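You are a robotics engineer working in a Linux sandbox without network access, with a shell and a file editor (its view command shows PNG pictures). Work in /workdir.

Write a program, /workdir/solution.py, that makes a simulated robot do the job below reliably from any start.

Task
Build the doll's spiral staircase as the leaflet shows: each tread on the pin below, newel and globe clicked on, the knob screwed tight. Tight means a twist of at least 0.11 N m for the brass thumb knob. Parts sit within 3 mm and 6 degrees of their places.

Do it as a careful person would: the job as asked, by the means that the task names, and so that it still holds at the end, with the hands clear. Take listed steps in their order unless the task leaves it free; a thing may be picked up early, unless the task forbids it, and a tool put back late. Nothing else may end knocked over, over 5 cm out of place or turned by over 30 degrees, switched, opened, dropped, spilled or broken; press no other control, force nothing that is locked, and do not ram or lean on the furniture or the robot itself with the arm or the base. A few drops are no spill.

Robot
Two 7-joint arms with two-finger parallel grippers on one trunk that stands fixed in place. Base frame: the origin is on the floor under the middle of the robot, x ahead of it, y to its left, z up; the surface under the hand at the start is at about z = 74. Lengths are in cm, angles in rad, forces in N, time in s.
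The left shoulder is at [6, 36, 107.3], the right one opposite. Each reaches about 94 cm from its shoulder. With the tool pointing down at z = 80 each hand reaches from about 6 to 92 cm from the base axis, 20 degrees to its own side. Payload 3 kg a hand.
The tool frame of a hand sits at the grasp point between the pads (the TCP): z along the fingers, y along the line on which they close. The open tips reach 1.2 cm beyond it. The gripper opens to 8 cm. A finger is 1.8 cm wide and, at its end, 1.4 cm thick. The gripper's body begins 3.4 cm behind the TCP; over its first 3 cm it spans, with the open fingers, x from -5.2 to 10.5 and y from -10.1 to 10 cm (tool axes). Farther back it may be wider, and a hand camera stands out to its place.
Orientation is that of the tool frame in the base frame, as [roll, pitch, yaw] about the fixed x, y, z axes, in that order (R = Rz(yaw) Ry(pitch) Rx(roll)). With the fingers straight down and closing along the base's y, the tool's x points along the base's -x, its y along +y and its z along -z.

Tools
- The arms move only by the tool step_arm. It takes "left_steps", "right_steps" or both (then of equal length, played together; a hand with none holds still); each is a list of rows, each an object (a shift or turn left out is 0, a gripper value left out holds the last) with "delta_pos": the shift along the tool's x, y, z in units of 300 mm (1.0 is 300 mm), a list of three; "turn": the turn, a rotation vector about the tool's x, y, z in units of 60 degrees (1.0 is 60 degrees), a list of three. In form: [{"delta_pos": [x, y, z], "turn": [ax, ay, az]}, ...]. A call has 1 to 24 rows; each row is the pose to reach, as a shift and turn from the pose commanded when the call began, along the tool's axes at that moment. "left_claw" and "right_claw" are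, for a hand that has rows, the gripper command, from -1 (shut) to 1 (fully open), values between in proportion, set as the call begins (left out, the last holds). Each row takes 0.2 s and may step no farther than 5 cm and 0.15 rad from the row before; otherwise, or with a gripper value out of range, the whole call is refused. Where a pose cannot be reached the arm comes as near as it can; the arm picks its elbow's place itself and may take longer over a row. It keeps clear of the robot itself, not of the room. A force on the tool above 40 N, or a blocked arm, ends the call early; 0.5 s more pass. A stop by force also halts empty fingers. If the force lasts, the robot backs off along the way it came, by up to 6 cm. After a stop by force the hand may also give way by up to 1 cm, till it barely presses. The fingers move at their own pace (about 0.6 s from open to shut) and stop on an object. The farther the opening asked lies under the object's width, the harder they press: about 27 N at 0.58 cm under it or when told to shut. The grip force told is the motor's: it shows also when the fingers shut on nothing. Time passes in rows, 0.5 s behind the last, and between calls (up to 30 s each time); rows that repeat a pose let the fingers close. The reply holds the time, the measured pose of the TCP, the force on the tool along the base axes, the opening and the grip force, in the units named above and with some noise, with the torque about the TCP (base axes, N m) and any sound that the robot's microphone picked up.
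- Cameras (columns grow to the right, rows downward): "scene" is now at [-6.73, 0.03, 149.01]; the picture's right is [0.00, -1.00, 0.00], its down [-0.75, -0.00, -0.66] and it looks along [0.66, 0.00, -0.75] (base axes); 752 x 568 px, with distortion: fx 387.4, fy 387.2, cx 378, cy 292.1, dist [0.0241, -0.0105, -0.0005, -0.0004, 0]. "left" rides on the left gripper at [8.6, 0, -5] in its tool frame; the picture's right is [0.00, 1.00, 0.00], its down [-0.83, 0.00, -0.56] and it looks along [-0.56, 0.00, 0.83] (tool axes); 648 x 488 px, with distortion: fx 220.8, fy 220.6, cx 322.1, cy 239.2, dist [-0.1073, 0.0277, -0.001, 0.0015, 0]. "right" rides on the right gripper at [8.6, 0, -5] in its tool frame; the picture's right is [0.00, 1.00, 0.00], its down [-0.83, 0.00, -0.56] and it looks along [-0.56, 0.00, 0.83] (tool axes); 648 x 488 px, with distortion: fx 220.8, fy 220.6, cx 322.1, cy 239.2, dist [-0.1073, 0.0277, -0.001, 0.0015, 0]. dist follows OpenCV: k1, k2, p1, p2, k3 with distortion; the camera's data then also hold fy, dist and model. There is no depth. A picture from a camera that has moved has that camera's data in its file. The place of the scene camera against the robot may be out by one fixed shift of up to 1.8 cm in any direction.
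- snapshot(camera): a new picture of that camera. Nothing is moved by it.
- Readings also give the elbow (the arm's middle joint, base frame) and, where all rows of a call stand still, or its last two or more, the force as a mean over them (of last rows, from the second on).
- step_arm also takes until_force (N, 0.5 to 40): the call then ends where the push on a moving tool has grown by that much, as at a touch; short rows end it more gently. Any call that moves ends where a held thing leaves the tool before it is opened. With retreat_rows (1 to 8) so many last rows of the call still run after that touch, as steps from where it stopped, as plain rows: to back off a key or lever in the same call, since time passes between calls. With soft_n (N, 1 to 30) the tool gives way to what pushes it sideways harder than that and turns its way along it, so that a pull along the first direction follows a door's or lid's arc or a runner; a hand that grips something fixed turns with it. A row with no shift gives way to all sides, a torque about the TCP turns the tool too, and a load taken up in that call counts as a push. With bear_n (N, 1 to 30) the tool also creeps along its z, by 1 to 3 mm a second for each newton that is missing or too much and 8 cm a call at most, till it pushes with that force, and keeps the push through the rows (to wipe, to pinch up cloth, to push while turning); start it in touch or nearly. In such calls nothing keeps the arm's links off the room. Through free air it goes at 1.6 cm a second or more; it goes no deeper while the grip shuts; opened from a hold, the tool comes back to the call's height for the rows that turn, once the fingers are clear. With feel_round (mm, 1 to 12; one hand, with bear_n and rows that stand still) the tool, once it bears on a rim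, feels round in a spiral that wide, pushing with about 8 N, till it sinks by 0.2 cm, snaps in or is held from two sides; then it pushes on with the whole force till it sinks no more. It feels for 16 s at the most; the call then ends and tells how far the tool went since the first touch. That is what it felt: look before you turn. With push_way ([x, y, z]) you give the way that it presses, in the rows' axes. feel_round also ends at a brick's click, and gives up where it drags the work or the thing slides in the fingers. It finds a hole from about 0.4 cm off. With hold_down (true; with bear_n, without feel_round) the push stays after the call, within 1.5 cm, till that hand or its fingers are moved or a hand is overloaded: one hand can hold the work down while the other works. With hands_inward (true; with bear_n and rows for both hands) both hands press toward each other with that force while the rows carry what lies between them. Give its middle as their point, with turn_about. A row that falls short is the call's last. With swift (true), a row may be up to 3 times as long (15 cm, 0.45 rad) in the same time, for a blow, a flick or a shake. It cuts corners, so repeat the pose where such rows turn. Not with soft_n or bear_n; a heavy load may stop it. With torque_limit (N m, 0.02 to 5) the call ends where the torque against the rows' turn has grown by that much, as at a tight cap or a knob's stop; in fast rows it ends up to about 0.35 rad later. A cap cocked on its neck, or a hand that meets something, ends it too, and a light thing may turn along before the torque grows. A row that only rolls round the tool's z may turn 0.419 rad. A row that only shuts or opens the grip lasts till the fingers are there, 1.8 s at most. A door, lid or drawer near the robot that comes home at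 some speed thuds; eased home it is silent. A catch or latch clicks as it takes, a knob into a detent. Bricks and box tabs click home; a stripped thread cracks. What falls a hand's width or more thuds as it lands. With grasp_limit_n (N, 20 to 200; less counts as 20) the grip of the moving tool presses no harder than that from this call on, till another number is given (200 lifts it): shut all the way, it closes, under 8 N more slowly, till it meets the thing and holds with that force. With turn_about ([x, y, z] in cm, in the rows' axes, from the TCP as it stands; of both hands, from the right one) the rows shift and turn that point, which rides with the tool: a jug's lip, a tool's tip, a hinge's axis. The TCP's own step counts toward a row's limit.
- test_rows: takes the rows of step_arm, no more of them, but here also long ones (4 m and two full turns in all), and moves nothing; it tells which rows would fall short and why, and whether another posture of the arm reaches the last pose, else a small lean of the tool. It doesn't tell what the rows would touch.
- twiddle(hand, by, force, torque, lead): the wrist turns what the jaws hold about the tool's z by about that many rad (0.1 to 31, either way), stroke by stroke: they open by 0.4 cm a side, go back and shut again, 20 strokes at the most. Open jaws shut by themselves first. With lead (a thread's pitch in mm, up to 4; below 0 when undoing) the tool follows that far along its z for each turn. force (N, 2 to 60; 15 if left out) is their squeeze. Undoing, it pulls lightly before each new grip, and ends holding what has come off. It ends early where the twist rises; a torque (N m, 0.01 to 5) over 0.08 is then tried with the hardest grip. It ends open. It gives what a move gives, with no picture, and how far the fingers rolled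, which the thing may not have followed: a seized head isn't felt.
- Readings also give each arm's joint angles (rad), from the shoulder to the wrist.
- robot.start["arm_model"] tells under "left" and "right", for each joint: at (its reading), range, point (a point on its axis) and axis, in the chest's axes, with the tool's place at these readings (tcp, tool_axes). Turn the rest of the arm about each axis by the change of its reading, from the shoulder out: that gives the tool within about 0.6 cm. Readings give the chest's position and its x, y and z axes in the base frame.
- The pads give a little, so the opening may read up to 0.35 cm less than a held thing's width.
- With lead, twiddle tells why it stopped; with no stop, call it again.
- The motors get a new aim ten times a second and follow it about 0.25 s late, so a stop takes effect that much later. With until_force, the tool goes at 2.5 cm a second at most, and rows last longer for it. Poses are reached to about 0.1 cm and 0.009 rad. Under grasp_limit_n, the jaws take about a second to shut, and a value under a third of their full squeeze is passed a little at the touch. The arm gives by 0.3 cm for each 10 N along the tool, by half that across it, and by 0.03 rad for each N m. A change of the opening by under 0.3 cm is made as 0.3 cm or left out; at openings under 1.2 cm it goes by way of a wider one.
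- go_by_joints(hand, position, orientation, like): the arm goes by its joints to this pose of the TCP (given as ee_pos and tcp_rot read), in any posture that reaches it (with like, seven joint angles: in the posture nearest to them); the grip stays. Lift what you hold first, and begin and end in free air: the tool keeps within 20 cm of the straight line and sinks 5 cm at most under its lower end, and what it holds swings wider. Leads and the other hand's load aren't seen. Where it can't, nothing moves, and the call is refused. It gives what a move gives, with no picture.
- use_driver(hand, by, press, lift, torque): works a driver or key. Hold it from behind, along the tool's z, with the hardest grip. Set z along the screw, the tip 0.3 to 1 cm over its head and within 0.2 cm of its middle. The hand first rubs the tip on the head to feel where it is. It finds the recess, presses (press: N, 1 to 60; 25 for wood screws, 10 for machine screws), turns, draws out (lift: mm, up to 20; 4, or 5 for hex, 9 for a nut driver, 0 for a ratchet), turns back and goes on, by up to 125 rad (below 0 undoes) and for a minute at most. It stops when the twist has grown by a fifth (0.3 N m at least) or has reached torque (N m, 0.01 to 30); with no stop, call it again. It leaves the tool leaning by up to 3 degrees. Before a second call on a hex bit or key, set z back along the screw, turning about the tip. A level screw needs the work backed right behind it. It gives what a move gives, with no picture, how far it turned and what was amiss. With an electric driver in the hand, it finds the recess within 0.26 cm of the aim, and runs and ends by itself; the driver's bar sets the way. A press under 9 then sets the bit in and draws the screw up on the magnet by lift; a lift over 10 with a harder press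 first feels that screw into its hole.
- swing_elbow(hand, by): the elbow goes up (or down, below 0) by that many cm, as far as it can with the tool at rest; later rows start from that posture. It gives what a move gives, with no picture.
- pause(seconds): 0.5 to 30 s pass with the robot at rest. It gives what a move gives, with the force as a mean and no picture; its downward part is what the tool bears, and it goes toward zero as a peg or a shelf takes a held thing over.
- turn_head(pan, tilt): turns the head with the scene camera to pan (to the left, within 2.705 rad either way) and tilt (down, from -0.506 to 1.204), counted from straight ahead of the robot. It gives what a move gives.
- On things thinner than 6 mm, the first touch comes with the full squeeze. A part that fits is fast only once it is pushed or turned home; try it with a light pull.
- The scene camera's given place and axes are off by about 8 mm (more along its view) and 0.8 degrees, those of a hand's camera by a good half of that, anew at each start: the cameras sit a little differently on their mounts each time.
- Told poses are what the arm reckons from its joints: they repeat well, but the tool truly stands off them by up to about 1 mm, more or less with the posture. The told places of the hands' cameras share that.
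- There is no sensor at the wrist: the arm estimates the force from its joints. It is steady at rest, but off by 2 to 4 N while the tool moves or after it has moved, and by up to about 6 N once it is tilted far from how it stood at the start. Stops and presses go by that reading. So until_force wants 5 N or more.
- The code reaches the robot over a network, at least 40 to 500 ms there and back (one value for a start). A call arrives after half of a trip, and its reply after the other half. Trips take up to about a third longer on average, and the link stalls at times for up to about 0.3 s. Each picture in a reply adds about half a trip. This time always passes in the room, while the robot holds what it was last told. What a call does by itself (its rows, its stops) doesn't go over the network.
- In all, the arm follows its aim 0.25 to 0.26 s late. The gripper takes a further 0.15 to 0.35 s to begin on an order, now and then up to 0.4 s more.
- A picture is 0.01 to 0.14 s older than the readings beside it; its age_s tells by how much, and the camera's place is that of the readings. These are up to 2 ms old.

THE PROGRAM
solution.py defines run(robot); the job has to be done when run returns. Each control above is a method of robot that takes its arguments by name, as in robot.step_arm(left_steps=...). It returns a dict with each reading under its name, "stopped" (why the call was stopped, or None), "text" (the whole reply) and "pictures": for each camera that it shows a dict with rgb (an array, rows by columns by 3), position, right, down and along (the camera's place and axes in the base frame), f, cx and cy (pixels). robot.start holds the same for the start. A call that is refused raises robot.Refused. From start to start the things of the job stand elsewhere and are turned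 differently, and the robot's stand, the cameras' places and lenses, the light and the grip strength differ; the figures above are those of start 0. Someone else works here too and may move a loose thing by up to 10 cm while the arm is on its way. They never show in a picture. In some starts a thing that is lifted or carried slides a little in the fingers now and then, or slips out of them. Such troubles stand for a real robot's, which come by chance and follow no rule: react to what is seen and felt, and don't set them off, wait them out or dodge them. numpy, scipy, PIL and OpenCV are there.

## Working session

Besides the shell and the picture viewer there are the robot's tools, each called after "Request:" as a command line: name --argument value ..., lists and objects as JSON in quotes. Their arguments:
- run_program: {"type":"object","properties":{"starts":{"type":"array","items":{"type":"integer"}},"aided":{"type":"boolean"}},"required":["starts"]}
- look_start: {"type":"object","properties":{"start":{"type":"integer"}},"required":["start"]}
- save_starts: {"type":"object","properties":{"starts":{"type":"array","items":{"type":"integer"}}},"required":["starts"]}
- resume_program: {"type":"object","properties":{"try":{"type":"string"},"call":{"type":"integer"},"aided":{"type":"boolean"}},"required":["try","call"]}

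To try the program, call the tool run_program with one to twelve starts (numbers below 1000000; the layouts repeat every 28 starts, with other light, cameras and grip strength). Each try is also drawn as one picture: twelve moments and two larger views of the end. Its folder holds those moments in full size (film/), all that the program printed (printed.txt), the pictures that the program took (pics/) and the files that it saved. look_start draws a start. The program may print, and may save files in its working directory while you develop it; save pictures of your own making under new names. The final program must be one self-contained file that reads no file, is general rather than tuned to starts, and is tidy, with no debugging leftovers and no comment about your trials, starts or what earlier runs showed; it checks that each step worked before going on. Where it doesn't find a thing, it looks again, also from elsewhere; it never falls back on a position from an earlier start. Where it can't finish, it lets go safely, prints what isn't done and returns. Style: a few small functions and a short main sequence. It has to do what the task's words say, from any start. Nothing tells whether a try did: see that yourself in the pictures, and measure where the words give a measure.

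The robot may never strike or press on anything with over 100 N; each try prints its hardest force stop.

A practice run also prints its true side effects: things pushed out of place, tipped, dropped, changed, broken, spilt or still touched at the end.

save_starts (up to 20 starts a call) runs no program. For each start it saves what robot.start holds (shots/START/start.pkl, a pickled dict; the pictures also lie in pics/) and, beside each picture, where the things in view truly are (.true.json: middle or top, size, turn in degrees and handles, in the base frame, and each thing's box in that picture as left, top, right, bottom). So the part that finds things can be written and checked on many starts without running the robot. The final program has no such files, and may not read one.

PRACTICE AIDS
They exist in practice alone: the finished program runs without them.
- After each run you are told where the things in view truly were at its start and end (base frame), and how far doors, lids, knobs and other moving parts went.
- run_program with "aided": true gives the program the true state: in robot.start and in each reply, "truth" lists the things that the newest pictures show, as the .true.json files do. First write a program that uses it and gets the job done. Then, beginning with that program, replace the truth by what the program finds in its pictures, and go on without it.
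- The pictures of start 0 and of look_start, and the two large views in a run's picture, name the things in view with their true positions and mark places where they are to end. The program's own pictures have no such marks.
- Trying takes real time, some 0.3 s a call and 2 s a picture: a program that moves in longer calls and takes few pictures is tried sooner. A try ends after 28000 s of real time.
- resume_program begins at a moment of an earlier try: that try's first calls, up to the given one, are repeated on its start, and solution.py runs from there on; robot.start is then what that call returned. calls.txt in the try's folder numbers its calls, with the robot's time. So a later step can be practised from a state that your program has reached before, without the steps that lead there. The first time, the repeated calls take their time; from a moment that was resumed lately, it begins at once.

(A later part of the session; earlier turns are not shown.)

Request:
run_program --starts '[114,101,42,105,59,88,51,97]' --aided true

```text
start 114: the program ran to its end; ended at 1167 s after 496 calls; force stops 0; side effects: stair tread9 on the floor; picture: runs/035_start114/film.png
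truly, at the start (base frame, cm): stair tread middle [49.7, 21.6, 78.7], turned -177.0 degrees; stair tread middle [49.1, -8.6, 78.7], turned -108.0 degrees; stair tread middle [52.8, 41.0, 78.7], turned -78.0 degrees; stair tread middle [45.9, -31.9, 78.7], turned -178.0 degrees; stair tread middle [60.1, 21.3, 78.7], turned 91.0 degrees; stair tread middle [59.0, -15.4, 78.7], turned 105.0 degrees; stair tread middle [60.9, 39.0, 78.7], turned -88.0 degrees; stair tread middle [56.9, -29.4, 78.7], turned -36.0 degrees; stair tread middle [70.3, 21.1, 78.7], turned 11.0 degrees; stair tread middle [46.6, -19.7, 78.7], turned -159.0 degrees; stair tread middle [73.0, 37.2, 78.7], turned 44.0 degrees; wide landing middle [74.2, -28.6, 78.7], turned 84.0 degrees; wooden collar middle [50.5, 10.0, 75.9], turned 141.0 degrees; tiny bay topiary middle [66.4, -29.1, 77.4], turned -39.0 degrees; brass thumb knob middle [60.2, 30.1, 76.2], turned 35.0 degrees; newel post middle [48.8, 1.4, 78.4], turned -90.0 degrees
truly, at the end (base frame, cm): stair tread middle [49.7, 21.6, 78.7], turned -177.0 degrees; stair tread middle [64.3, -0.9, 81.6], turned -150.0 degrees; stair tread middle [52.8, 41.0, 78.7], turned -78.0 degrees; stair tread middle [53.6, -15.9, 79.8], turned -179.0 degrees; stair tread middle [49.9, -28.1, 78.7], turned 0.0 degrees; stair tread middle [59.0, -15.4, 78.7], turned 105.0 degrees; stair tread middle [60.9, 39.0, 78.7], turned -88.0 degrees; stair tread middle [63.1, 0.6, 80.1], turned 180.0 degrees; stair tread middle [70.3, 21.1, 78.7], turned 11.0 degrees; stair tread middle [73.0, 37.2, 78.7], turned 44.0 degrees; wide landing middle [74.2, -28.6, 78.7], turned 84.0 degrees; wooden collar middle [50.5, 10.0, 75.9], turned 141.0 degrees;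 tiny bay topiary middle [66.4, -29.1, 77.4], turned -39.0 degrees; brass thumb knob middle [66.2, 2.0, 99.6], turned 38.0 degrees; newel post middle [57.7, 4.6, 79.8], turned -86.0 degrees; lamp globe middle [43.0, 11.1, 74.8], turned 71.0 degrees
ead at [ 46.71 -29.58  75.04] [-0.4  0.4  0.3] d [-0.11 -0.07  0.08] [-0.4  0.4  0.3] q 0.60
PLAN c367 knob z22.0 STOPOVER knob left waist 15 score 2.15 from [60.2 30.1 75. ] lean 0 (9s)
[31] c374 refit knob at [60.19 30.09 75.04] [-0.  -0.   4.1] d [-0.02 -0.    0.04] [-0. -0. -0.] q 0.43
[32] c374 refit knob at [60.19 30.09 75.04] [-0.  -0.   4.1] d [-0.02 -0.    0.04] [-0. -0. -0.] q 0.53
[33] c376 refit knob at [60.19 30.09 75.05] [-0.  -0.   4.9] d [-0.02  0.01  0.04] [-0. -0.  0.] q 0.41
[34] c376 refit knob at [60.19 30.09 75.05] [-0.  -0.   4.9] d [-0.02  0.01  0.04] [-0. -0.  0.] q 0.39
DROP c380 knob [61.  26.2 84.2]
STOCK c463 lacks ['landing', 'tread'] col[50.5, 10.0, 76.0] top[66.4, -29.1, 77.5] kno[61.0, 26.1, 76.3] glo[43.0, 11.1, 75.0]L70 tre[49.9, -28.1, 78.7] tre[70.3, 21.0, 78.7] tre[49.8, 21.6, 78.7] tre[73.0, 37.1, 78.7] tre[61.0, 39.0, 78.7] tre[59.0, -15.5, 78.7] tre[52.8, 41.0, 78.7] tre[74.0, -29.7, 78.7]
TRUE 
STATE call 464 time 1102.3
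PLAN c464 knob z22.0 left waist 0 score 2.30 from [61.  26.1 75. ] lean 0 (0s)
[35] c471 refit knob at [60.98 26.14 75.01] [-0.   0.  -7.3] d [-0.01 -0.01  0.01] [-0.  0. -0.] q 0.45
[36] c471 refit knob at [60.98 26.14 75.01] [-0.   0.  -7.3] d [-0.01 -0.01  0.01] [-0.  0. -0.] q 0.44
   SWING 473 off [-0.01  0.    0.01 -0.   -0.    0.01 -0.  ] q2 0.34 dt 1.8
[37] c475 refit knob at [60.99 26.15 75.  ] [-0.  0. -9.] d [-0.01  0.    0.01] [-0.  0. -0.] q 0.42
[38] c475 refit knob at [60.99 26.15 75.  ] [-0.  0. -9.] d [-0.01  0.    0.01] [-0.  0. -0.] q 0.38
[39] c482 hold knob d [-0.    0.06 -0.03] [-0.  0.  0.] q 0.70 w [2.36, -2.53, 23.05, 0.3, -0.2, -149.9] g 2.38
[40] c482 look_at_guide rod at [66.2   2.02 98.61] [ 0. -0.  0.] d [-0.01  0.05 -0.01] [ 0. -0. -0.] q 0.60
   STOP 485 step_arm stopped in row 6 (left h
[41] c486 hold knob d [0.   0.01 0.  ] [-0. -0.  0.] q 0.71 w [0.79, 0.1, 22.03, 0.2, -0.0, -150.0] g 2.38
   STOP 487 step_arm stopped in row 2 (left hand): it sank and bears again, or is held from two sides; the commanded pose is now the measured one
   FELT 487 ['the left tool went since the first touch: [-0.01, 0.01, -0.02]'] [66.27  2.1  99.83] 2.38
[42] c488 hold knob d [-0.   -0.02 -0.01] [-0. -0.  0.] q 0.67 w [0.8, 0.08, 22.03, -0.3, -0.4, -149.9] g 2.38
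   STOP 490 step_arm stopped in row 7 (left h
STATE call 496 time 1167.2
SUMMARY t 1167.2 calls 496 | OK | c93 the fingers met something on the way to the globe | GAVE UP | DROP tread | OK | DROP tread | OK | DROP knob | OK

start 101: the program crashed; ended at 131 s after 62 calls; force stops 0; side effects: stair knob is still touched; picture: runs/035_start101/film.png
truly, at the start (base frame, cm): stair tread middle [59.4, 10.9, 78.7], turned -105.0 degrees; stair tread middle [56.5, -24.8, 78.7], turned 175.0 degrees; stair tread middle [54.6, 23.9, 78.7], turned -94.0 degrees; stair tread middle [54.8, -40.3, 78.7], turned 64.0 degrees; stair tread middle [67.4, 7.8, 78.7], turned 92.0 degrees; stair tread middle [69.4, -23.4, 78.7], turned -92.0 degrees; stair tread middle [65.5, 23.8, 78.7], turned 98.0 degrees; stair tread middle [66.2, -45.0, 78.7], turned 3.0 degrees; stair tread middle [78.5, 12.6, 78.7], turned 10.0 degrees; stair tread middle [78.8, -25.7, 78.7], turned 65.0 degrees; stair tread middle [79.7, 22.9, 78.7], turned 109.0 degrees; wide landing middle [88.6, -41.0, 78.3], turned -171.0 degrees; wooden collar middle [52.3, -6.9, 74.8], turned -92.0 degrees; tiny bay topiary middle [54.6, -2.9, 77.4], turned -76.0 degrees; brass thumb knob middle [84.5, 4.8, 76.2], turned 105.0 degrees; newel post middle [58.8, -8.6, 78.4], turned -90.0 degrees
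truly, at the end (base frame, cm): stair tread middle [59.4, 10.9, 78.7], turned -105.0 degrees; stair tread middle [56.5, -24.8, 78.7], turned 175.0 degrees; stair tread middle [54.6, 23.9, 78.7], turned -94.0 degrees; stair tread middle [54.8, -40.3, 78.7], turned 64.0 degrees; stair tread middle [67.4, 7.8, 78.7], turned 92.0 degrees; stair tread middle [69.4, -23.4, 78.7], turned -92.0 degrees; stair tread middle [65.5, 23.8, 78.7], turned 98.0 degrees; stair tread middle [66.2, -45.0, 78.7], turned 3.0 degrees; stair tread middle [78.5, 12.6, 78.7], turned 10.0 degrees; stair tread middle [78.8, -25.7, 78.7], turned 65.0 degrees; stair tread middle [79.7, 22.9, 78.7], turned 109.0 degrees; wide landing middle [88.6, -41.0, 78.3], turned -171.0 degrees; wooden collar middle [52.3, -6.9, 74.8], turned -92.0 degrees; tiny bay topiary middle [54.6, -2.9, 77.4], turned -76.0 degrees; brass thumb knob middle [75.6, -37.9, 78.1], turned 1.0 degrees; newel post middle [58.8, -8.6, 78.4], turned -90.0 degrees
STOCK c44 lacks [] new[58.8, -8.6, 78.5] top[54.6, -2.9, 77.6] kno[84.5, 4.8, 76.3] col[52.4, -6.9, 75.0]L89 tre[78.5, 12.6, 78.7] tre[67.4, 7.8, 78.8] tre[65.5, 23.8, 78.8] tre[59.4, 11.0, 78.8] tre[69.4, -23.3, 78.7] tre[78.9, -25.7, 78.7] glo[62.1, -9.7, 75.9] tre[79.7, 22.9, 78.8] tre[56.5, -24.7, 78.8] tre[66.1, -45.0, 78.7] tre[54.5, 23.9, 78.8] tre[54.9, -40.3, 78.7] lan[88.7, -40.9, 78.3]L9
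STATE call 45 time 93.1
floor [75.453 -7.962 76.388] 0.05054734790137762
PLAN c45 topiary z0.0 STOPOVER knob right waist 42 score 0.07 from [84.5  4.8 75. ] lean 0 (20s)
   SWING 49 off [ 0.    0.    0.   -0.    0.    0.01 -0.  ] q2 0.67 dt 2.3
   SWING 50 off [-0.03  0.01  0.04 -0.   -0.06  0.01  0.04] q2 0.83 dt 2.1
[1] c52 refit knob at [84.38  4.86 75.01] [-0.  -0.   3.4] d [-0.15  0.04  0.03] [-0.  0.  0.] q 0.76
[2] c52 refit knob at [84.38  4.86 75.01] [-0.  -0.   3.4] d [-0.15  0.04  0.03] [-0.  0.  0.] q 0.77
[3] c54 refit knob at [84.38  4.86 75.09] [-0.  -0.   1.3] d [0.01 0.   0.07] [-0.  0. -0.] q 0.73
[4] c54 refit knob at [84.38  4.86 75.09] [-0.  -0.   1.3] d [0.01 0.   0.07] [-0.  0. -0.] q 0.70
   SWING 59 off [-0.01  0.    0.01 -0.   -0.01  0.    0.  ] q2 0.64 dt 2.2
   SWING 60 off [ 0.02  0.   -0.03 -0.    0.01 -0.   -0.01] q2 0.43 dt 2.1
Traceback (most recent call last):
  File "solution.py", line 2087, in run
    if what: drop(room,place,rng)
             ~~~~^^^^^^^^^^^^^^^^
  File "solution.py", line 2059, in drop
    if plan.thing.model is not place.model: set_down(room,plan.arm,plan.target);continue
                                            ~~~~~~~~^^^^^^^^^^^^^^^^^^^^^^^^^^^
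  File "solution.py", line 1802, in set_down
    measure_hold(arm)
    ~~~~~~~~~~~~^^^^^
  File "solution.py", line 2021, in measure_hold
    note('hold',vs,arm.load.model,arm.held,_fit(vs,arm.load.model,arm.held,(.02,.002),(2,))[1],before,w=(w[:3,3]-FLOOR[0][:3,3]).round(2).tolist()+rpy(w).tolist(),g=arm.opening)
                                                                                                                 ~~~~~~~~^^^^^^
TypeError: 'NoneType' object is not subscriptable

start 42: the program ran to its end; ended at 1453 s after 671 calls; force stops 0; side effects: stair collar on the floor; picture: runs/035_start42/film.png
truly, at the start (base frame, cm): stair tread middle [59.4, 15.9, 78.7], turned -105.0 degrees; stair tread middle [58.1, -13.8, 78.7], turned 159.0 degrees; stair tread middle [57.5, 26.7, 78.7], turned 3.0 degrees; stair tread middle [62.0, -38.7, 78.7], turned -112.0 degrees; stair tread middle [87.9, 29.3, 78.3], turned -82.0 degrees; stair tread middle [69.1, -22.5, 78.7], turned -120.0 degrees; stair tread middle [66.8, 38.3, 78.1], turned -14.0 degrees; stair tread middle [73.4, -32.7, 78.7], turned -167.0 degrees; stair tread middle [79.0, 15.9, 78.7], turned -105.0 degrees; stair tread middle [79.2, -21.3, 78.7], turned -165.0 degrees; stair tread middle [77.9, 31.6, 78.7], turned -65.0 degrees; wide landing middle [83.5, -42.3, 78.7], turned 176.0 degrees; wooden collar middle [55.1, 3.6, 75.9], turned -19.0 degrees; tiny bay topiary middle [63.1, 5.5, 77.4], turned -2.0 degrees; brass thumb knob middle [52.7, 11.8, 75.6], turned -92.0 degrees; newel post middle [58.8, -3.6, 78.4], turned -90.0 degrees
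truly, at the end (base frame, cm): stair tread middle [59.4, 15.9, 78.7], turned -105.0 degrees; stair tread middle [62.6, -10.1, 79.4], turned 160.0 degrees; stair tread middle [57.5, 26.7, 78.7], turned 3.0 degrees; stair tread middle [62.0, -38.7, 78.7], turned -112.0 degrees; stair tread middle [69.5, 15.0, 78.7], turned 135.0 degrees; stair tread middle [69.4, 23.8, 78.7], turned 135.0 degrees; stair tread middle [66.8, 38.3, 78.1], turned -14.0 degrees; stair tread middle [73.4, -32.7, 78.7], turned -167.0 degrees; stair tread middle [73.1, -4.5, 80.1], turned 180.0 degrees; stair tread middle [74.3, -6.0, 81.6], turned -150.0 degrees; stair tread middle [77.9, 31.6, 78.7], turned -65.0 degrees; wide landing middle [83.5, -42.3, 78.7], turned 175.0 degrees; tiny bay topiary middle [63.1, 5.5, 77.4], turned -2.0 degrees; brass thumb knob middle [52.8, 11.8, 75.6], turned -93.0 degrees; newel post middle [67.7, -0.4, 79.8], turned -72.0 degrees; lamp globe middle [67.7, -0.4, 83.5], turned 71.0 degrees
 [-0.  -0.1 -0. ] q 0.52 w [0.84, 0.19, 23.36, 0.5, -0.3, -149.9] g 0.32
[48] c419 hold tread d [-0.01 -0.06  0.02] [ 0.1 -0.   0.4] q 0.52 w [0.76, 0.01, 20.32, -0.2, -0.1, -150.2] g 0.32
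[49] c424 hold tread d [0.03 0.09 0.07] [-0.3  0.5 -1. ] q 0.39 w [0.79, -0.04, 1.51, -1.1, 0.3, -149.2] g 0.32
[50] c430 refit tread at [76.09 -2.97 78.03] [   2.6    1.1 -150.2] d [-0.04 -0.02  0.06] [ 2.6  1.1 -0.1] q 0.44
STATE call 431 time 908.0
PLAN c431 collar z19.2 right waist -15 score 2.07 from [55.1  3.6 75. ] lean 0 (2s)
[51] c436 refit collar at [55.06  3.56 74.95] [-0.  -0.   0.7] d [-0.    0.   -0.01] [-0.  0. -0.] q 0.71
[52] c436 refit collar at [55.06  3.56 74.95] [-0.  -0.   0.7] d [-0.    0.   -0.01] [-0.  0. -0.] q 0.72
[53] c438 refit collar at [55.08  3.55 74.96] [-0.  0. -1.] d [-0.  0. -0.] [-0.  0. -0.] q 0.69
[54] c438 refit collar at [55.08  3.55 74.96] [-0.  0. -1.] d [-0.  0. -0.] [-0.  0. -0.] q 0.68
DROP c442 collar [66.9 -0.1 91.3]
   SOUND 443 ['heard: thud']
   SOUND 444 ['heard: thud']
STOCK c518 lacks ['collar'] kno[52.8, 11.8, 75.6]L40 top[63.1, 5.5, 77.6] tre[59.4, 15.9, 78.7] tre[77.8, 31.6, 78.7] tre[69.5, 14.9, 78.7] tre[73.4, -32.7, 78.7] tre[69.4, 23.8, 78.7] tre[62.0, -38.6, 78.7] tre[57.4, 26.7, 78.7] tre[66.7, 38.3, 78.2]L17 tre[62.7, -10.1, 79.4]L12 lan[83.5, -42.2, 78.7]
TRUE  collar[62.1, 19.3, 0.8]L90 mb knob[52.8, 11.8, 75.6]L39
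STATE call 519 time 1108.6
   TROUBLE c519 no loose collar is in sight
no loose collar is in sight; looking again
STOCK c593 lacks ['collar'] kno[52.8, 11.8, 75.6]L40 top[63.1, 5.5, 77.6] tre[59.4, 15.9, 78.8] tre[77.8, 31.6, 78.8] tre[69.5, 14.9, 78.8] tre[73.4, -32.7, 78.6] tre[69.4, 23.8, 78.8] tre[62.0, -38.6, 78.7] tre[57.5, 26.7, 78.7] tre[66.7, 38.3, 78.2]L17 tre[62.7, -10.1, 79.5]L12 lan[83.5, -42.2, 78.7]
   TROUBLE c593 no loose collar is in sight
no loose collar is in sight; looking again
STOCK c667 lacks ['collar'] kno[52.8, 11.8, 75.6]L40 top[63.1, 5.5, 77.6] tre[77.8, 31.6, 78.7] tre[59.4, 15.9, 78.7] tre[69.5, 14.9, 78.7] tre[73.4, -32.7, 78.7] tre[69.4, 23.8, 78.8] tre[62.0, -38.6, 78.7] tre[57.4, 26.7, 78.7] tre[66.7, 38.3, 78.2]L17 tre[62.7, -10.1, 79.4]L13 lan[83.5, -42.2, 78.7]
   TROUBLE c667 no loose collar is in sight
no loose collar is in sight; looking again
SUMMARY t 1452.9 calls 671 | OK | DROP globe | OK | DROP tread | OK | DROP tread | OK | DROP collar | c519 no loose collar is in sight | c593 no loose collar is in sight | c667 no loose collar is in sight | GAVE UP

start 105: the program ran to its end; ended at 735 s after 343 calls; force stops 1, the hardest at 40 N; side effects: none; picture: runs/035_start105/film.png
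truly, at the start (base frame, cm): stair tread middle [54.8, 6.8, 78.7], turned -115.0 degrees; stair tread middle [56.3, -37.6, 78.7], turned -169.0 degrees; stair tread middle [57.3, 25.8, 78.7], turned -151.0 degrees; stair tread middle [54.5, -49.7, 77.9], turned 139.0 degrees; stair tread middle [67.8, 7.6, 78.7], turned -9.0 degrees; stair tread middle [67.5, -29.3, 78.7], turned 151.0 degrees; stair tread middle [66.6, 25.6, 78.7], turned 77.0 degrees; stair tread middle [67.2, -48.5, 78.4], turned -174.0 degrees; stair tread middle [79.0, 10.9, 78.7], turned -105.0 degrees; stair tread middle [79.0, -26.7, 78.7], turned -105.0 degrees; stair tread middle [78.0, 22.6, 78.7], turned 122.0 degrees; wide landing middle [79.1, -43.5, 78.7], turned -151.0 degrees; wooden collar middle [56.7, -0.3, 75.9], turned -169.0 degrees; tiny bay topiary middle [62.2, -19.2, 77.4], turned 0.0 degrees; brass thumb knob middle [52.6, -5.2, 75.5], turned 127.0 degrees; newel post middle [58.8, -8.6, 78.4], turned -90.0 degrees
truly, at the end (base frame, cm): stair tread middle [54.8, 6.8, 78.7], turned -115.0 degrees; stair tread middle [56.3, -37.6, 78.7], turned -169.0 degrees; stair tread middle [57.3, 25.8, 78.7], turned -151.0 degrees; stair tread middle [54.5, -49.7, 77.9], turned 140.0 degrees; stair tread middle [67.8, 7.6, 78.7], turned -9.0 degrees; stair tread middle [67.5, -29.4, 78.7], turned 151.0 degrees; stair tread middle [66.6, 25.6, 78.7], turned 77.0 degrees; stair tread middle [67.2, -48.5, 78.4], turned -175.0 degrees; stair tread middle [79.0, 10.9, 78.7], turned -105.0 degrees; stair tread middle [79.0, -26.7, 78.7], turned -105.0 degrees; stair tread middle [78.0, 22.6, 78.7], turned 122.0 degrees; wide landing middle [79.1, -43.5, 78.7], turned -151.0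 degrees; wooden collar middle [56.7, -0.3, 75.9], turned -169.0 degrees; tiny bay topiary middle [62.2, -19.2, 77.4], turned 0.0 degrees; brass thumb knob middle [52.6, -5.2, 75.5], turned 127.0 degrees; newel post middle [68.0, -4.5, 79.8], turned 95.0 degrees
L24
PLAN c244 newel z0.0 right waist 0 score 2.31 from [68.  -4.7 76.4] lean 0 (2s)
[12] c251 refit newel at [67.94 -4.72 76.42] [-0.   0.  -4.6] d [-0.04  0.03  0.  ] [-0.  0.  0.] q 0.41
[13] c253 refit newel at [67.94 -4.71 76.41] [-0.   0.  -4.6] d [ 0.    0.01 -0.  ] [-0.  0.  0.] q 0.38
[14] c260 hold newel d [-0. -0. -0.] [-0.4  0.  -0. ] q 0.35 w [-6.72, 0.36, 1.71, 0.2, 0.1, -164.8] g 1.12
   FLOOR c260 [75.37 -8.1 ] -3.5
[15] c260 look_at_guide pin at [67.8  -5.04 76.4 ] [-0.  -0.  -3.5] d [-0.02 -0.01 -0.  ] [-0. -0.  0.] q 0.03
[16] c264 hold newel d [-0.  0. -0.] [-0.1  0.  -0. ] q 0.36 w [-7.52, 3.09, 0.04, -0.1, -0.0, -163.5] g 1.12
   STOP 267 step_arm stopped in row 8 (right hand): the force on the tool passed its limit at 40 N (the readings are from after the stop); the commanded pose is now the measured one
[17] c272 refit newel at [67.92 -4.94 76.43] [   0.     0.  -163.5] d [0.1  0.09 0.03] [0. 0. 0.] q 0.34
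   TROUBLE c272 the newel does not sit right yet
the newel does not sit right yet; looking again
   FLOOR c312 [75.22 -7.92] -5.3
STOCK c312 lacks [] new[68.0, -5.0, 79.9] kno[52.7, -5.2, 75.6]L33 top[62.3, -19.2, 77.6] glo[65.0, -41.3, 75.9] col[56.7, -0.3, 76.0] tre[67.8, 7.5, 78.7] tre[56.4, -37.7, 78.8] tre[79.1, 10.9, 78.7] tre[66.7, 25.5, 78.7] tre[67.5, -29.4, 78.7] tre[79.1, -26.6, 78.7] tre[67.2, -48.5, 78.4]L18 tre[78.1, 22.5, 78.7] lan[79.2, -43.5, 78.8] tre[57.4, 25.8, 78.7] tre[54.9, 6.8, 78.7] tre[54.7, -49.3, 78.1]L19
PLAN c312 newel z0.0 left waist 0 score 2.27 from [68.  -5.  76.4] lean 0 (4s)
[18] c318 refit newel at [67.95 -4.95 76.39] [-0.  -0.  -6.8] d [-0.03  0.01 -0.03] [ 0. -0. -0.] q 0.37
[19] c320 refit newel at [67.95 -4.95 76.39] [ 0.  -0.  -6.8] d [-0. -0. -0.] [ 0. -0. -0.] q 0.36
[20] c327 hold newel d [-0.   -0.01 -0.02] [0.4 0.  0. ] q 0.34 w [-9.16, 0.88, 1.76, -0.4, 0.3, 144.6] g 1.12
[21] c327 look_at_guide pin at [67.75 -4.62 76.4 ] [-0.  -0.  -5.3] d [-0.02 -0.   -0.  ] [-0. -0. -0.] q 0.02
[22] c331 hold newel d [0.   0.02 0.  ] [-0.2 -0.   0. ] q 0.35 w [-7.4, 3.34, -0.02, 0.2, 0.1, 144.5] g 1.09
[23] c339 refit newel at [67.98 -4.57 76.41] [ -0.   -0.  144.7] d [0.21 0.05 0.  ] [-0. -0. -0.] q 0.35
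   TROUBLE c339 the newel does not sit right yet
the newel does not sit right yet; looking again
SUMMARY t 735.3 calls 343 | c60 the newel does not show in the fingers | c174 the newel does not sit right yet | c272 the newel does not sit right yet | c339 the newel does not sit right yet | GAVE UP

start 59: the program ran to its end; ended at 1361 s after 651 calls; force stops 0; side effects: none; picture: runs/035_start59/film.png
truly, at the start (base frame, cm): stair tread middle [36.5, 18.0, 78.7], turned -87.0 degrees; stair tread middle [39.4, -11.7, 78.7], turned -105.0 degrees; stair tread middle [38.4, 41.2, 78.7], turned 5.0 degrees; stair tread middle [39.4, -23.4, 78.7], turned -105.0 degrees; stair tread middle [49.3, 22.0, 78.7], turned 5.0 degrees; stair tread middle [50.7, -13.0, 78.7], turned 77.0 degrees; stair tread middle [50.9, 42.3, 78.7], turned -113.0 degrees; stair tread middle [49.2, -23.4, 78.7], turned -105.0 degrees; stair tread middle [60.0, 23.1, 78.7], turned 99.0 degrees; stair tread middle [60.6, -8.9, 78.7], turned 117.0 degrees; stair tread middle [59.8, 43.6, 78.7], turned -98.0 degrees; wide landing middle [65.6, -26.7, 78.7], turned 98.0 degrees; wooden collar middle [34.7, 2.9, 75.9], turned 172.0 degrees; tiny bay topiary middle [32.9, -21.0, 76.5], turned 148.0 degrees; brass thumb knob middle [42.9, 15.6, 76.2], turned 55.0 degrees; newel post middle [38.8, 6.4, 78.4], turned -90.0 degrees
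truly, at the end (base frame, cm): stair tread middle [44.5, 30.9, 78.7], turned 0.0 degrees; stair tread middle [53.1, 5.6, 80.1], turned 180.0 degrees; stair tread middle [38.4, 41.2, 78.7], turned 5.0 degrees; stair tread middle [39.4, -23.4, 78.7], turned -105.0 degrees; stair tread middle [49.3, 22.0, 78.7], turned 5.0 degrees; stair tread middle [50.8, -13.0, 78.7], turned 77.0 degrees; stair tread middle [50.9, 42.3, 78.7], turned -113.0 degrees; stair tread middle [54.3, 4.0, 81.6], turned -150.0 degrees; stair tread middle [60.0, 23.1, 78.7], turned 99.0 degrees; stair tread middle [60.7, -8.9, 78.7], turned 117.0 degrees; stair tread middle [59.8, 43.6, 78.7], turned -98.0 degrees; wide landing middle [65.6, -26.7, 78.7], turned 98.0 degrees; wooden collar middle [56.2, 7.0, 80.6], turned 173.0 degrees; tiny bay topiary middle [32.9, -21.0, 76.5], turned 148.0 degrees; brass thumb knob middle [42.9, 15.6, 76.2], turned 55.0 degrees; newel post middle [47.7, 9.6, 79.8], turned -5.0 degrees
 -0.01 -0.05] [ 0.2  0.4 -0. ] q 0.38 w [0.8, 0.01, 1.64, 0.4, 0.5, -150.1] g 0.35
[72] c567 refit tread at [56.27  6.96 78.09] [   1.9    0.8 -149.2] d [0.04 0.06 0.03] [1.9 0.8 0.8] q 0.41
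STATE call 568 time 1176.9
PLAN c568 collar z19.2 left waist 0 score 2.33 from [34.7  2.9 75. ] lean 0 (0s)
[73] c576 refit collar at [34.78  2.88 75.01] [0.  0.  1.9] d [-0.  0.  0.] [0. 0. 0.] q 0.59
[74] c576 refit collar at [34.78  2.88 75.01] [0.  0.  1.9] d [-0.  0.  0.] [0. 0. 0.] q 0.60
[75] c578 refit collar at [34.77  2.88 75.02] [0.  0.  4.2] d [-0.  0.  0.] [ 0.  0. -0.] q 0.58
[76] c578 refit collar at [34.77  2.88 75.02] [0.  0.  4.2] d [-0.  0.  0.] [ 0.  0. -0.] q 0.57
DROP c582 collar [42.7  4.4 81.7]
   SWING 594 off [-0.01 -0.    0.01 -0.    0.01  0.   -0.  ] q2 -0.21 dt 2.8
STOCK c623 lacks [] top[32.9, -21.0, 76.7] col[42.7, 4.4, 76.0] kno[42.9, 15.6, 76.3] tre[44.5, 30.9, 78.8] tre[49.3, 22.0, 78.7] tre[50.8, -13.1, 78.7] tre[39.4, -23.4, 78.7] tre[60.0, 23.0, 78.7] tre[60.7, -8.9, 78.7] tre[38.4, 41.3, 78.7] tre[59.9, 43.7, 78.7] tre[50.9, 42.4, 78.7] lan[65.6, -26.7, 78.8]
TRUE 
STATE call 624 time 1305.8
PLAN c624 collar z19.2 left waist 0 score 2.42 from [42.7  4.4 75. ] lean 0 (0s)
[77] c631 refit collar at [42.72  4.39 75.01] [ 0.   0.  -6.2] d [-0.  0.  0.] [ 0.  0. -0.] q 0.67
[78] c631 refit collar at [42.72  4.39 75.01] [ 0.   0.  -6.2] d [-0.  0.  0.] [ 0.  0. -0.] q 0.70
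[79] c633 refit collar at [42.72  4.41 75.04] [ 0.   0.  -5.6] d [-0.    0.    0.01] [0. 0. 0.] q 0.64
[80] c633 refit collar at [42.72  4.41 75.04] [ 0.   0.  -5.6] d [-0.    0.    0.01] [0. 0. 0.] q 0.64
[81] c640 hold collar d [ 0.01 -0.03  0.03] [ 0. -0. -0.] q 0.63 w [2.35, -2.65, 23.0, 0.2, 0.1, -150.1] g 1.68
[82] c640 look_at_guide rod at [56.24  6.96 98.68] [-0.  0.  0.] d [-0.08  0.02  0.02] [-0.  0.  0.] q 0.78
[83] c645 hold collar d [0.   0.   0.01] [0. 0. 0.] q 0.34 w [0.74, 0.03, 19.09, 0.2, 0.1, -150.1] g 1.68
   SOUND 646 ['heard: thud']
[84] c650 refit collar at [56.13  6.94 95.6 ] [   0.   -0. -150.] d [-0.11 -0.02 -0.  ] [ 0. -0. -0.] q 0.07
   TROUBLE c650 the collar is not where it should be
[85] c650 refit collar at [56.24  6.96 95.6 ] [   0.    0. -150.] d [0. 0. 0.] [0. 0. 0.] q 0.09
STATE call 651 time 1361.2
SUMMARY t 1361.2 calls 651 | OK | DROP globe | c239 the globe does not go down into its place | c330 the globe does not sit right yet | OK | DROP tread | OK | DROP tread | OK | DROP collar | c650 the collar is not where it should be | OK

start 88: the program ran to its end; ended at 944 s after 434 calls; force stops 0; side effects: none; picture: runs/035_start88/film.png
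truly, at the start (base frame, cm): stair tread middle [46.5, 4.9, 78.0], turned 70.0 degrees; stair tread middle [56.5, -28.7, 78.7], turned 88.0 degrees; stair tread middle [51.3, 27.0, 78.7], turned -151.0 degrees; stair tread middle [50.4, -44.6, 78.7], turned -35.0 degrees; stair tread middle [60.5, 10.9, 78.7], turned -26.0 degrees; stair tread middle [64.2, -26.7, 78.7], turned -105.0 degrees; stair tread middle [64.0, 23.2, 78.7], turned 60.0 degrees; stair tread middle [63.5, -40.5, 78.7], turned -59.0 degrees; stair tread middle [63.4, 33.0, 78.2], turned -6.0 degrees; stair tread middle [76.8, -24.0, 78.7], turned -101.0 degrees; stair tread middle [74.6, 21.6, 78.7], turned -51.0 degrees; wide landing middle [78.9, -37.7, 78.7], turned -143.0 degrees; wooden collar middle [58.1, -13.5, 75.9], turned -11.0 degrees; tiny bay topiary middle [55.7, 1.1, 77.4], turned -107.0 degrees; brass thumb knob middle [47.6, -23.9, 75.3], turned -93.0 degrees; newel post middle [53.8, -8.6, 78.4], turned -90.0 degrees
truly, at the end (base frame, cm): stair tread middle [63.8, -0.2, 76.8], turned 83.0 degrees; stair tread middle [56.5, -28.7, 78.7], turned 88.0 degrees; stair tread middle [51.3, 27.0, 78.7], turned -151.0 degrees; stair tread middle [69.3, -10.9, 81.6], turned -150.0 degrees; stair tread middle [60.5, 10.9, 78.7], turned -26.0 degrees; stair tread middle [64.2, -26.7, 78.7], turned -105.0 degrees; stair tread middle [64.0, 23.2, 78.7], turned 60.0 degrees; stair tread middle [68.1, -9.4, 80.1], turned 180.0 degrees; stair tread middle [63.4, 33.0, 78.2], turned -6.0 degrees; stair tread middle [76.6, -24.2, 78.7], turned -95.0 degrees; stair tread middle [74.6, 21.6, 78.7], turned -51.0 degrees; wide landing middle [73.0, -21.3, 78.0], turned -159.0 degrees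; wooden collar middle [58.1, -13.5, 75.9], turned -11.0 degrees; tiny bay topiary middle [77.4, -0.1, 78.8], turned -27.0 degrees; brass thumb knob middle [71.2, -8.0, 99.6], turned -93.0 degrees; newel post middle [53.8, -8.6, 78.4], turned -90.0 degrees
 76.9]L99 lan[73.0, -21.3, 78.1]L98
TRUE r tread[63.8, -0.2, 76.8]L98 landing[73.0, -21.3, 78.0]L98
STATE call 387 time 842.8
PLAN c387 knob z22.0 STOPOVER knob right waist -15 score 1.42 from [ 58.2 -16.6  75. ] lean 0 (2s)
[31] c393 refit knob at [ 58.15 -16.62  75.05] [0.  0.  1.1] d [-0.   -0.    0.02] [0. 0. 0.] q 0.45
[32] c393 refit knob at [ 58.15 -16.62  75.05] [0.  0.  1.1] d [-0.   -0.    0.02] [0. 0. 0.] q 0.46
[33] c395 refit knob at [ 58.16 -16.64  75.04] [ 0.  0. -2.] d [-0.    0.    0.01] [0. 0. 0.] q 0.45
[34] c395 refit knob at [ 58.16 -16.64  75.04] [ 0.  0. -2.] d [-0.    0.    0.01] [0. 0. 0.] q 0.50
[35] c400 hold knob d [-0.01 -0.03 -0.02] [-0.  0.  0.] q 0.58 w [0.02, -30.06, 0.57, 0.1, -0.0, -110.4] g 2.42
   STOP 401 step_arm stopped in row 14 (right
[36] c406 refit knob at [ 70.41 -37.94  75.05] [   0.     0.  -106.7] d [-0.01 -0.02  0.02] [ 0. -0.  0.] q 0.59
[37] c406 refit knob at [ 70.41 -37.94  75.05] [   0.     0.  -106.7] d [-0.01 -0.02  0.02] [ 0. -0.  0.] q 0.57
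PLAN c406 knob z22.0 right waist 0 score 2.39 from [ 70.4 -37.9  75. ] lean 0 (1s)
[38] c411 refit knob at [ 70.39 -37.93  75.05] [   0.     0.  -107.3] d [-0.   -0.01  0.01] [0. 0. 0.] q 0.46
[39] c411 refit knob at [ 70.39 -37.93  75.05] [   0.     0.  -107.3] d [-0.   -0.01  0.01] [0. 0. 0.] q 0.38
[40] c413 refit knob at [ 70.38 -37.94  75.06] [   0.    -0.  -110.1] d [-0.01 -0.    0.01] [ 0. -0.  0.] q 0.42
[41] c413 refit knob at [ 70.38 -37.94  75.06] [   0.    -0.  -110.1] d [-0.01 -0.    0.01] [ 0. -0.  0.] q 0.35
[42] c420 hold knob d [-0.    0.04 -0.13] [-0. -0.  0.] q 0.80 w [2.3, -2.59, 23.14, -0.0, -0.0, -150.1] g 2.38
[43] c420 look_at_guide rod at [71.17 -7.94 98.65] [-0.  0.  0.] d [-0.06 -0.01 -0.02] [-0.  0. -0.] q 0.66
   STOP 423 step_arm stopped in row 6 (right 
[44] c424 hold knob d [-0.  0.  0.] [-0. -0.  0.] q 0.75 w [0.75, -0.03, 22.07, -0.0, -0.0, -150.1] g 2.38
   STOP 425 step_arm stopped in row 2 (right hand): it sank and bears again, or is held from two sides; the commanded pose is now the measured one
   FELT 425 ['the right tool went since the first touch: [-0.01, 0.01, 0.0]'] [71.21 -7.95 99.81] 2.38
[45] c426 hold knob d [-0.   -0.01 -0.  ] [-0. -0.  0.] q 0.76 w [0.75, -0.03, 22.07, 0.1, -0.5, -150.0] g 2.38
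   STOP 428 step_arm stopped in row 8 (right 
STATE call 434 time 943.5
SUMMARY t 943.5 calls 434 | DROP topiary | OK | DROP tread | OK but lying | DROP landing | OK but lying but lying | DROP knob | OK but lying but lying

start 51: the program ran to its end; ended at 967 s after 467 calls; force stops 0; side effects: none; picture: runs/035_start51/film.png
truly, at the start (base frame, cm): stair tread middle [33.7, 21.6, 78.7], turned 45.0 degrees; stair tread middle [35.2, -14.1, 78.7], turned 74.0 degrees; stair tread middle [43.9, 43.0, 78.3], turned 12.0 degrees; stair tread middle [40.4, -33.4, 78.7], turned 98.0 degrees; stair tread middle [46.2, 20.4, 78.7], turned -80.0 degrees; stair tread middle [45.9, -16.0, 78.7], turned -108.0 degrees; stair tread middle [51.9, 32.8, 78.7], turned 20.0 degrees; stair tread middle [49.2, -28.4, 78.7], turned -105.0 degrees; stair tread middle [61.5, 21.6, 78.7], turned 125.0 degrees; stair tread middle [61.3, -13.7, 78.7], turned 9.0 degrees; stair tread middle [62.8, 37.4, 78.7], turned -148.0 degrees; wide landing middle [63.1, -30.0, 78.7], turned 27.0 degrees; wooden collar middle [35.2, -1.9, 75.9], turned -77.0 degrees; tiny bay topiary middle [43.2, 6.1, 77.4], turned -57.0 degrees; brass thumb knob middle [36.1, 38.4, 76.2], turned 63.0 degrees; newel post middle [38.8, 1.4, 78.4], turned -90.0 degrees
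truly, at the end (base frame, cm): stair tread middle [33.7, 21.6, 78.7], turned 45.0 degrees; stair tread middle [35.2, -14.1, 78.7], turned 74.0 degrees; stair tread middle [43.9, 43.0, 78.3], turned 12.0 degrees; stair tread middle [40.4, -33.4, 78.7], turned 98.0 degrees; stair tread middle [46.2, 21.2, 78.7], turned -70.0 degrees; stair tread middle [54.4, -1.0, 81.6], turned -149.0 degrees; stair tread middle [51.9, 32.8, 78.7], turned 20.0 degrees; stair tread middle [53.2, 0.5, 80.1], turned -179.0 degrees; stair tread middle [49.5, -22.1, 78.7], turned 0.0 degrees; stair tread middle [61.3, -13.7, 78.7], turned 9.0 degrees; stair tread middle [62.8, 37.4, 78.7], turned -148.0 degrees; wide landing middle [63.1, -30.0, 78.7], turned 27.0 degrees; wooden collar middle [35.2, -1.9, 75.9], turned -77.0 degrees; tiny bay topiary middle [62.5, 9.9, 78.8], turned -180.0 degrees; brass thumb knob middle [56.3, 2.0, 99.6], turned -6.0 degrees; newel post middle [38.8, 1.4, 78.4], turned -90.0 degrees

STATE call 415 time 863.4
PLAN c415 knob z22.0 STOPOVER knob right waist 30 score 1.03 from [46.  20.4 75. ] lean 0 (9s)
   SWING 418 off [ 0.01 -0.   -0.01 -0.   -0.    0.    0.  ] q2 0.17 dt 2.1
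   SWING 419 off [-0.01  0.    0.02 -0.   -0.01  0.01  0.01] q2 0.30 dt 2.1
[39] c423 refit knob at [45.77 20.55 75.02] [ 0.  -0.   5.4] d [-0.    0.    0.01] [ 0. -0.  0.] q 0.25
[40] c423 refit knob at [45.77 20.55 75.02] [ 0.  -0.   5.4] d [-0.    0.    0.01] [ 0. -0.  0.] q 0.36
[41] c425 refit knob at [45.74 20.55 75.04] [ 0.  -0.   8.5] d [-0.03  0.01  0.02] [-0. -0.  0.] q 0.25
[42] c425 refit knob at [45.74 20.55 75.04] [ 0.  -0.   8.5] d [-0.03  0.01  0.02] [-0. -0.  0.] q 0.26
[43] c430 hold knob d [ 0.12 -0.06 -0.21] [0. 0. 0.] q 0.29 w [-15.44, 9.05, 0.84, -0.1, 0.2, -30.1] g 2.37
[44] c436 refit knob at [40.09 10.88 75.02] [ -0.    0.  -28.1] d [ 0.   -0.    0.01] [-0.  0.  0.] q 0.61
[45] c436 refit knob at [40.09 10.88 75.02] [ -0.    0.  -28.1] d [ 0.   -0.    0.01] [-0.  0.  0.] q 0.71
PLAN c436 knob z22.0 right waist 0 score 2.19 from [40.1 10.9 75. ] lean 0 (1s)
[46] c442 refit knob at [40.17 10.86 75.04] [ -0.    0.  -26.3] d [ 0.   -0.    0.01] [-0.  0.  0.] q 0.52
[47] c442 refit knob at [40.17 10.86 75.04] [ -0.    0.  -26.3] d [ 0.   -0.    0.01] [-0.  0.  0.] q 0.45
   SWING 444 off [ 0.01 -0.   -0.   -0.    0.    0.01 -0.01] q2 0.42 dt 1.6
[48] c446 refit knob at [40.17 10.85 75.05] [  0.    0.  -24.6] d [-0.   -0.01  0.01] [-0.  0. -0.] q 0.47
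[49] c446 refit knob at [40.17 10.85 75.05] [  0.    0.  -24.6] d [-0.   -0.01  0.01] [-0.  0. -0.] q 0.42
[50] c453 hold knob d [ 0.   -0.04 -0.09] [-0. -0.  0.] q 0.75 w [2.34, -2.66, 23.19, 0.1, 0.0, -150.0] g 2.35
[51] c453 look_at_guide rod at [56.18  1.99 98.65] [0. 0. 0.] d [-0.05  0.01 -0.01] [ 0.  0. -0.] q 0.62
[52] c457 hold knob d [ 0.   -0.01 -0.  ] [-0. -0.  0.] q 0.73 w [0.77, 0.05, 22.06, 0.1, -0.1, -150.0] g 2.35
   STOP 458 step_arm stopped in row 2 (right hand): it sank and bears again, or is held from two sides; the commanded pose is now the measured one
   FELT 458 ['the right tool went since the first touch: [0.07, -0.05, 0.0]'] [56.31  2.01 99.78] 2.35
[53] c459 hold knob d [ 0.   -0.01  0.  ] [-0. -0.  0.] q 0.73 w [0.84, -0.02, 22.03, -0.2, 0.0, -149.5] g 2.35
   STOP 461 step_arm stopped in row 6 (right 
STATE call 467 time 967.4
SUMMARY t 967.4 calls 467 | DROP topiary | c95 the fingers cannot get at the topiary | OK | DROP tread | OK | DROP tread | OK | DROP knob | OK

start 97: the program ran to its end; ended at 1620 s after 718 calls; force stops 0; side effects: none; picture: runs/035_start97/film.png
truly, at the start (base frame, cm): stair tread middle [57.2, 15.3, 78.7], turned -63.0 degrees; stair tread middle [59.9, -17.8, 78.7], turned -13.0 degrees; stair tread middle [56.0, 33.0, 78.7], turned -120.0 degrees; stair tread middle [56.5, -40.1, 78.7], turned -65.0 degrees; stair tread middle [69.2, 15.9, 78.7], turned -105.0 degrees; stair tread middle [69.2, -21.7, 78.7], turned -105.0 degrees; stair tread middle [69.2, 27.6, 78.7], turned -105.0 degrees; stair tread middle [67.6, -40.1, 78.7], turned -11.0 degrees; stair tread middle [80.6, 16.7, 78.7], turned 160.0 degrees; stair tread middle [78.6, -24.3, 78.7], turned 168.0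 degrees; stair tread middle [88.8, 29.4, 78.2], turned -153.0 degrees; wide landing middle [79.6, -34.6, 78.7], turned 130.0 degrees; wooden collar middle [63.3, 35.4, 75.9], turned 17.0 degrees; tiny bay topiary middle [52.7, -28.1, 76.5], turned 46.0 degrees; brass thumb knob middle [60.7, 6.8, 76.2], turned 153.0 degrees; newel post middle [58.8, -3.6, 78.4], turned -90.0 degrees
truly, at the end (base frame, cm): stair tread middle [73.0, -4.5, 80.1], turned 180.0 degrees; stair tread middle [60.0, 24.1, 78.7], turned 0.0 degrees; stair tread middle [56.0, 33.0, 78.7], turned -120.0 degrees; stair tread middle [74.3, -5.9, 81.6], turned -150.0 degrees; stair tread middle [60.0, -26.9, 78.7], turned 0.0 degrees; stair tread middle [59.9, -15.1, 78.7], turned 134.0 degrees; stair tread middle [69.2, 27.6, 78.7], turned -105.0 degrees; stair tread middle [67.6, -40.1, 78.7], turned -11.0 degrees; stair tread middle [69.6, -20.9, 78.7], turned -135.0 degrees; stair tread middle [78.6, -24.3, 78.7], turned 168.0 degrees; stair tread middle [88.8, 29.4, 78.2], turned -153.0 degrees; wide landing middle [79.6, -34.6, 78.7], turned 130.0 degrees; wooden collar middle [76.2, -3.0, 80.5], turned 60.0 degrees; tiny bay topiary middle [82.5, 4.8, 78.8], turned 113.0 degrees; brass thumb knob middle [60.7, 6.8, 76.2], turned 153.0 degrees; newel post middle [58.8, -3.6, 78.4], turned -90.0 degrees
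 refit tread at [76.1  -2.81 78.08] [   2.6    0.8 -149.9] d [0.01 0.1  0.07] [ 2.6  0.8 -0. ] q 0.45
STATE call 631 time 1440.7
PLAN c631 collar z19.2 left waist -15 score 1.81 from [63.2 35.4 75. ] lean 0 (0s)
   SWING 638 off [-0.01 -0.    0.01  0.   -0.   -0.   -0.  ] q2 0.40 dt 2.1
   SWING 639 off [-0.   -0.   -0.    0.    0.01 -0.   -0.  ] q2 0.43 dt 2.2
[53] c641 refit collar at [63.28 35.37 75.  ] [-0.   0.  -0.4] d [-0. -0. -0.] [-0.  0. -0.] q 0.64
[54] c641 refit collar at [63.28 35.37 75.  ] [-0.   0.  -0.4] d [-0. -0. -0.] [-0.  0. -0.] q 0.67
[55] c643 refit collar at [63.3  35.35 75.02] [0.  0.  0.8] d [0. 0. 0.] [0. 0. 0.] q 0.64
[56] c643 refit collar at [63.3  35.35 75.02] [0.  0.  0.8] d [0. 0. 0.] [0. 0. 0.] q 0.67
DROP c647 collar [64.8 30.7 82.5]
STOCK c691 lacks [] new[58.8, -3.6, 78.5] kno[60.7, 6.8, 76.3] glo[74.8, -15.3, 75.9] tre[60.0, -26.9, 78.7] tre[59.9, 24.1, 78.7] tre[67.5, -40.1, 78.7] tre[69.6, -20.8, 78.7] tre[69.2, 27.7, 78.7] tre[59.9, -15.1, 78.7] col[64.8, 30.8, 76.0] tre[78.7, -24.2, 78.7] tre[56.0, 33.0, 78.7] tre[88.7, 29.4, 78.3]L10 lan[79.6, -34.6, 78.7]
TRUE 
STATE call 692 time 1567.7
PLAN c692 collar z19.2 left waist -15 score 1.46 from [64.8 30.8 75. ] lean 0 (1s)
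[57] c698 refit collar at [64.72 30.81 75.02] [-0.  -0.   2.7] d [-0. -0.  0.] [-0. -0.  0.] q 0.74
[58] c698 refit collar at [64.72 30.81 75.02] [-0.  -0.   2.7] d [-0. -0.  0.] [-0. -0.  0.] q 0.75
[59] c700 refit collar at [64.73 30.83 75.  ] [-0.  -0.   6.2] d [ 0.  0. -0.] [-0. -0.  0.] q 0.68
[60] c700 refit collar at [64.73 30.83 75.  ] [-0.  -0.   6.2] d [ 0.  0. -0.] [-0. -0.  0.] q 0.64
[61] c707 hold collar d [-0.01  0.04 -0.02] [ 0.  0. -0.] q 0.60 w [-0.21, -2.74, 23.14, -0.0, -0.1, 159.8] g 1.72
[62] c707 look_at_guide rod at [76.08 -2.96 98.63] [ 0. -0. -0.] d [-0.08  0.08 -0.03] [ 0. -0.  0.] q 0.68
[63] c712 hold collar d [-0. -0. -0.] [ 0.  0. -0.] q 0.38 w [0.74, 0.1, 19.06, -0.0, 0.0, 159.8] g 1.72
   SOUND 713 ['heard: thud']
[64] c717 refit collar at [76.37 -2.93 95.64] [  0.   0. 160.] d [0.29 0.03 0.03] [0. 0. 0.] q 0.09
   TROUBLE c717 the collar is not where it should be
[65] c717 refit collar at [76.08 -2.96 95.61] [  0.   0. 160.] d [0. 0. 0.] [0. 0. 0.] q 0.09
STATE call 718 time 1619.6
SUMMARY t 1619.6 calls 718 | DROP topiary | c148 the fingers cannot get at the topiary | c224 the fingers cannot get at the topiary | OK | DROP tread | OK | DROP tread | OK | DROP collar | c717 the collar is not where it should be | OK
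```

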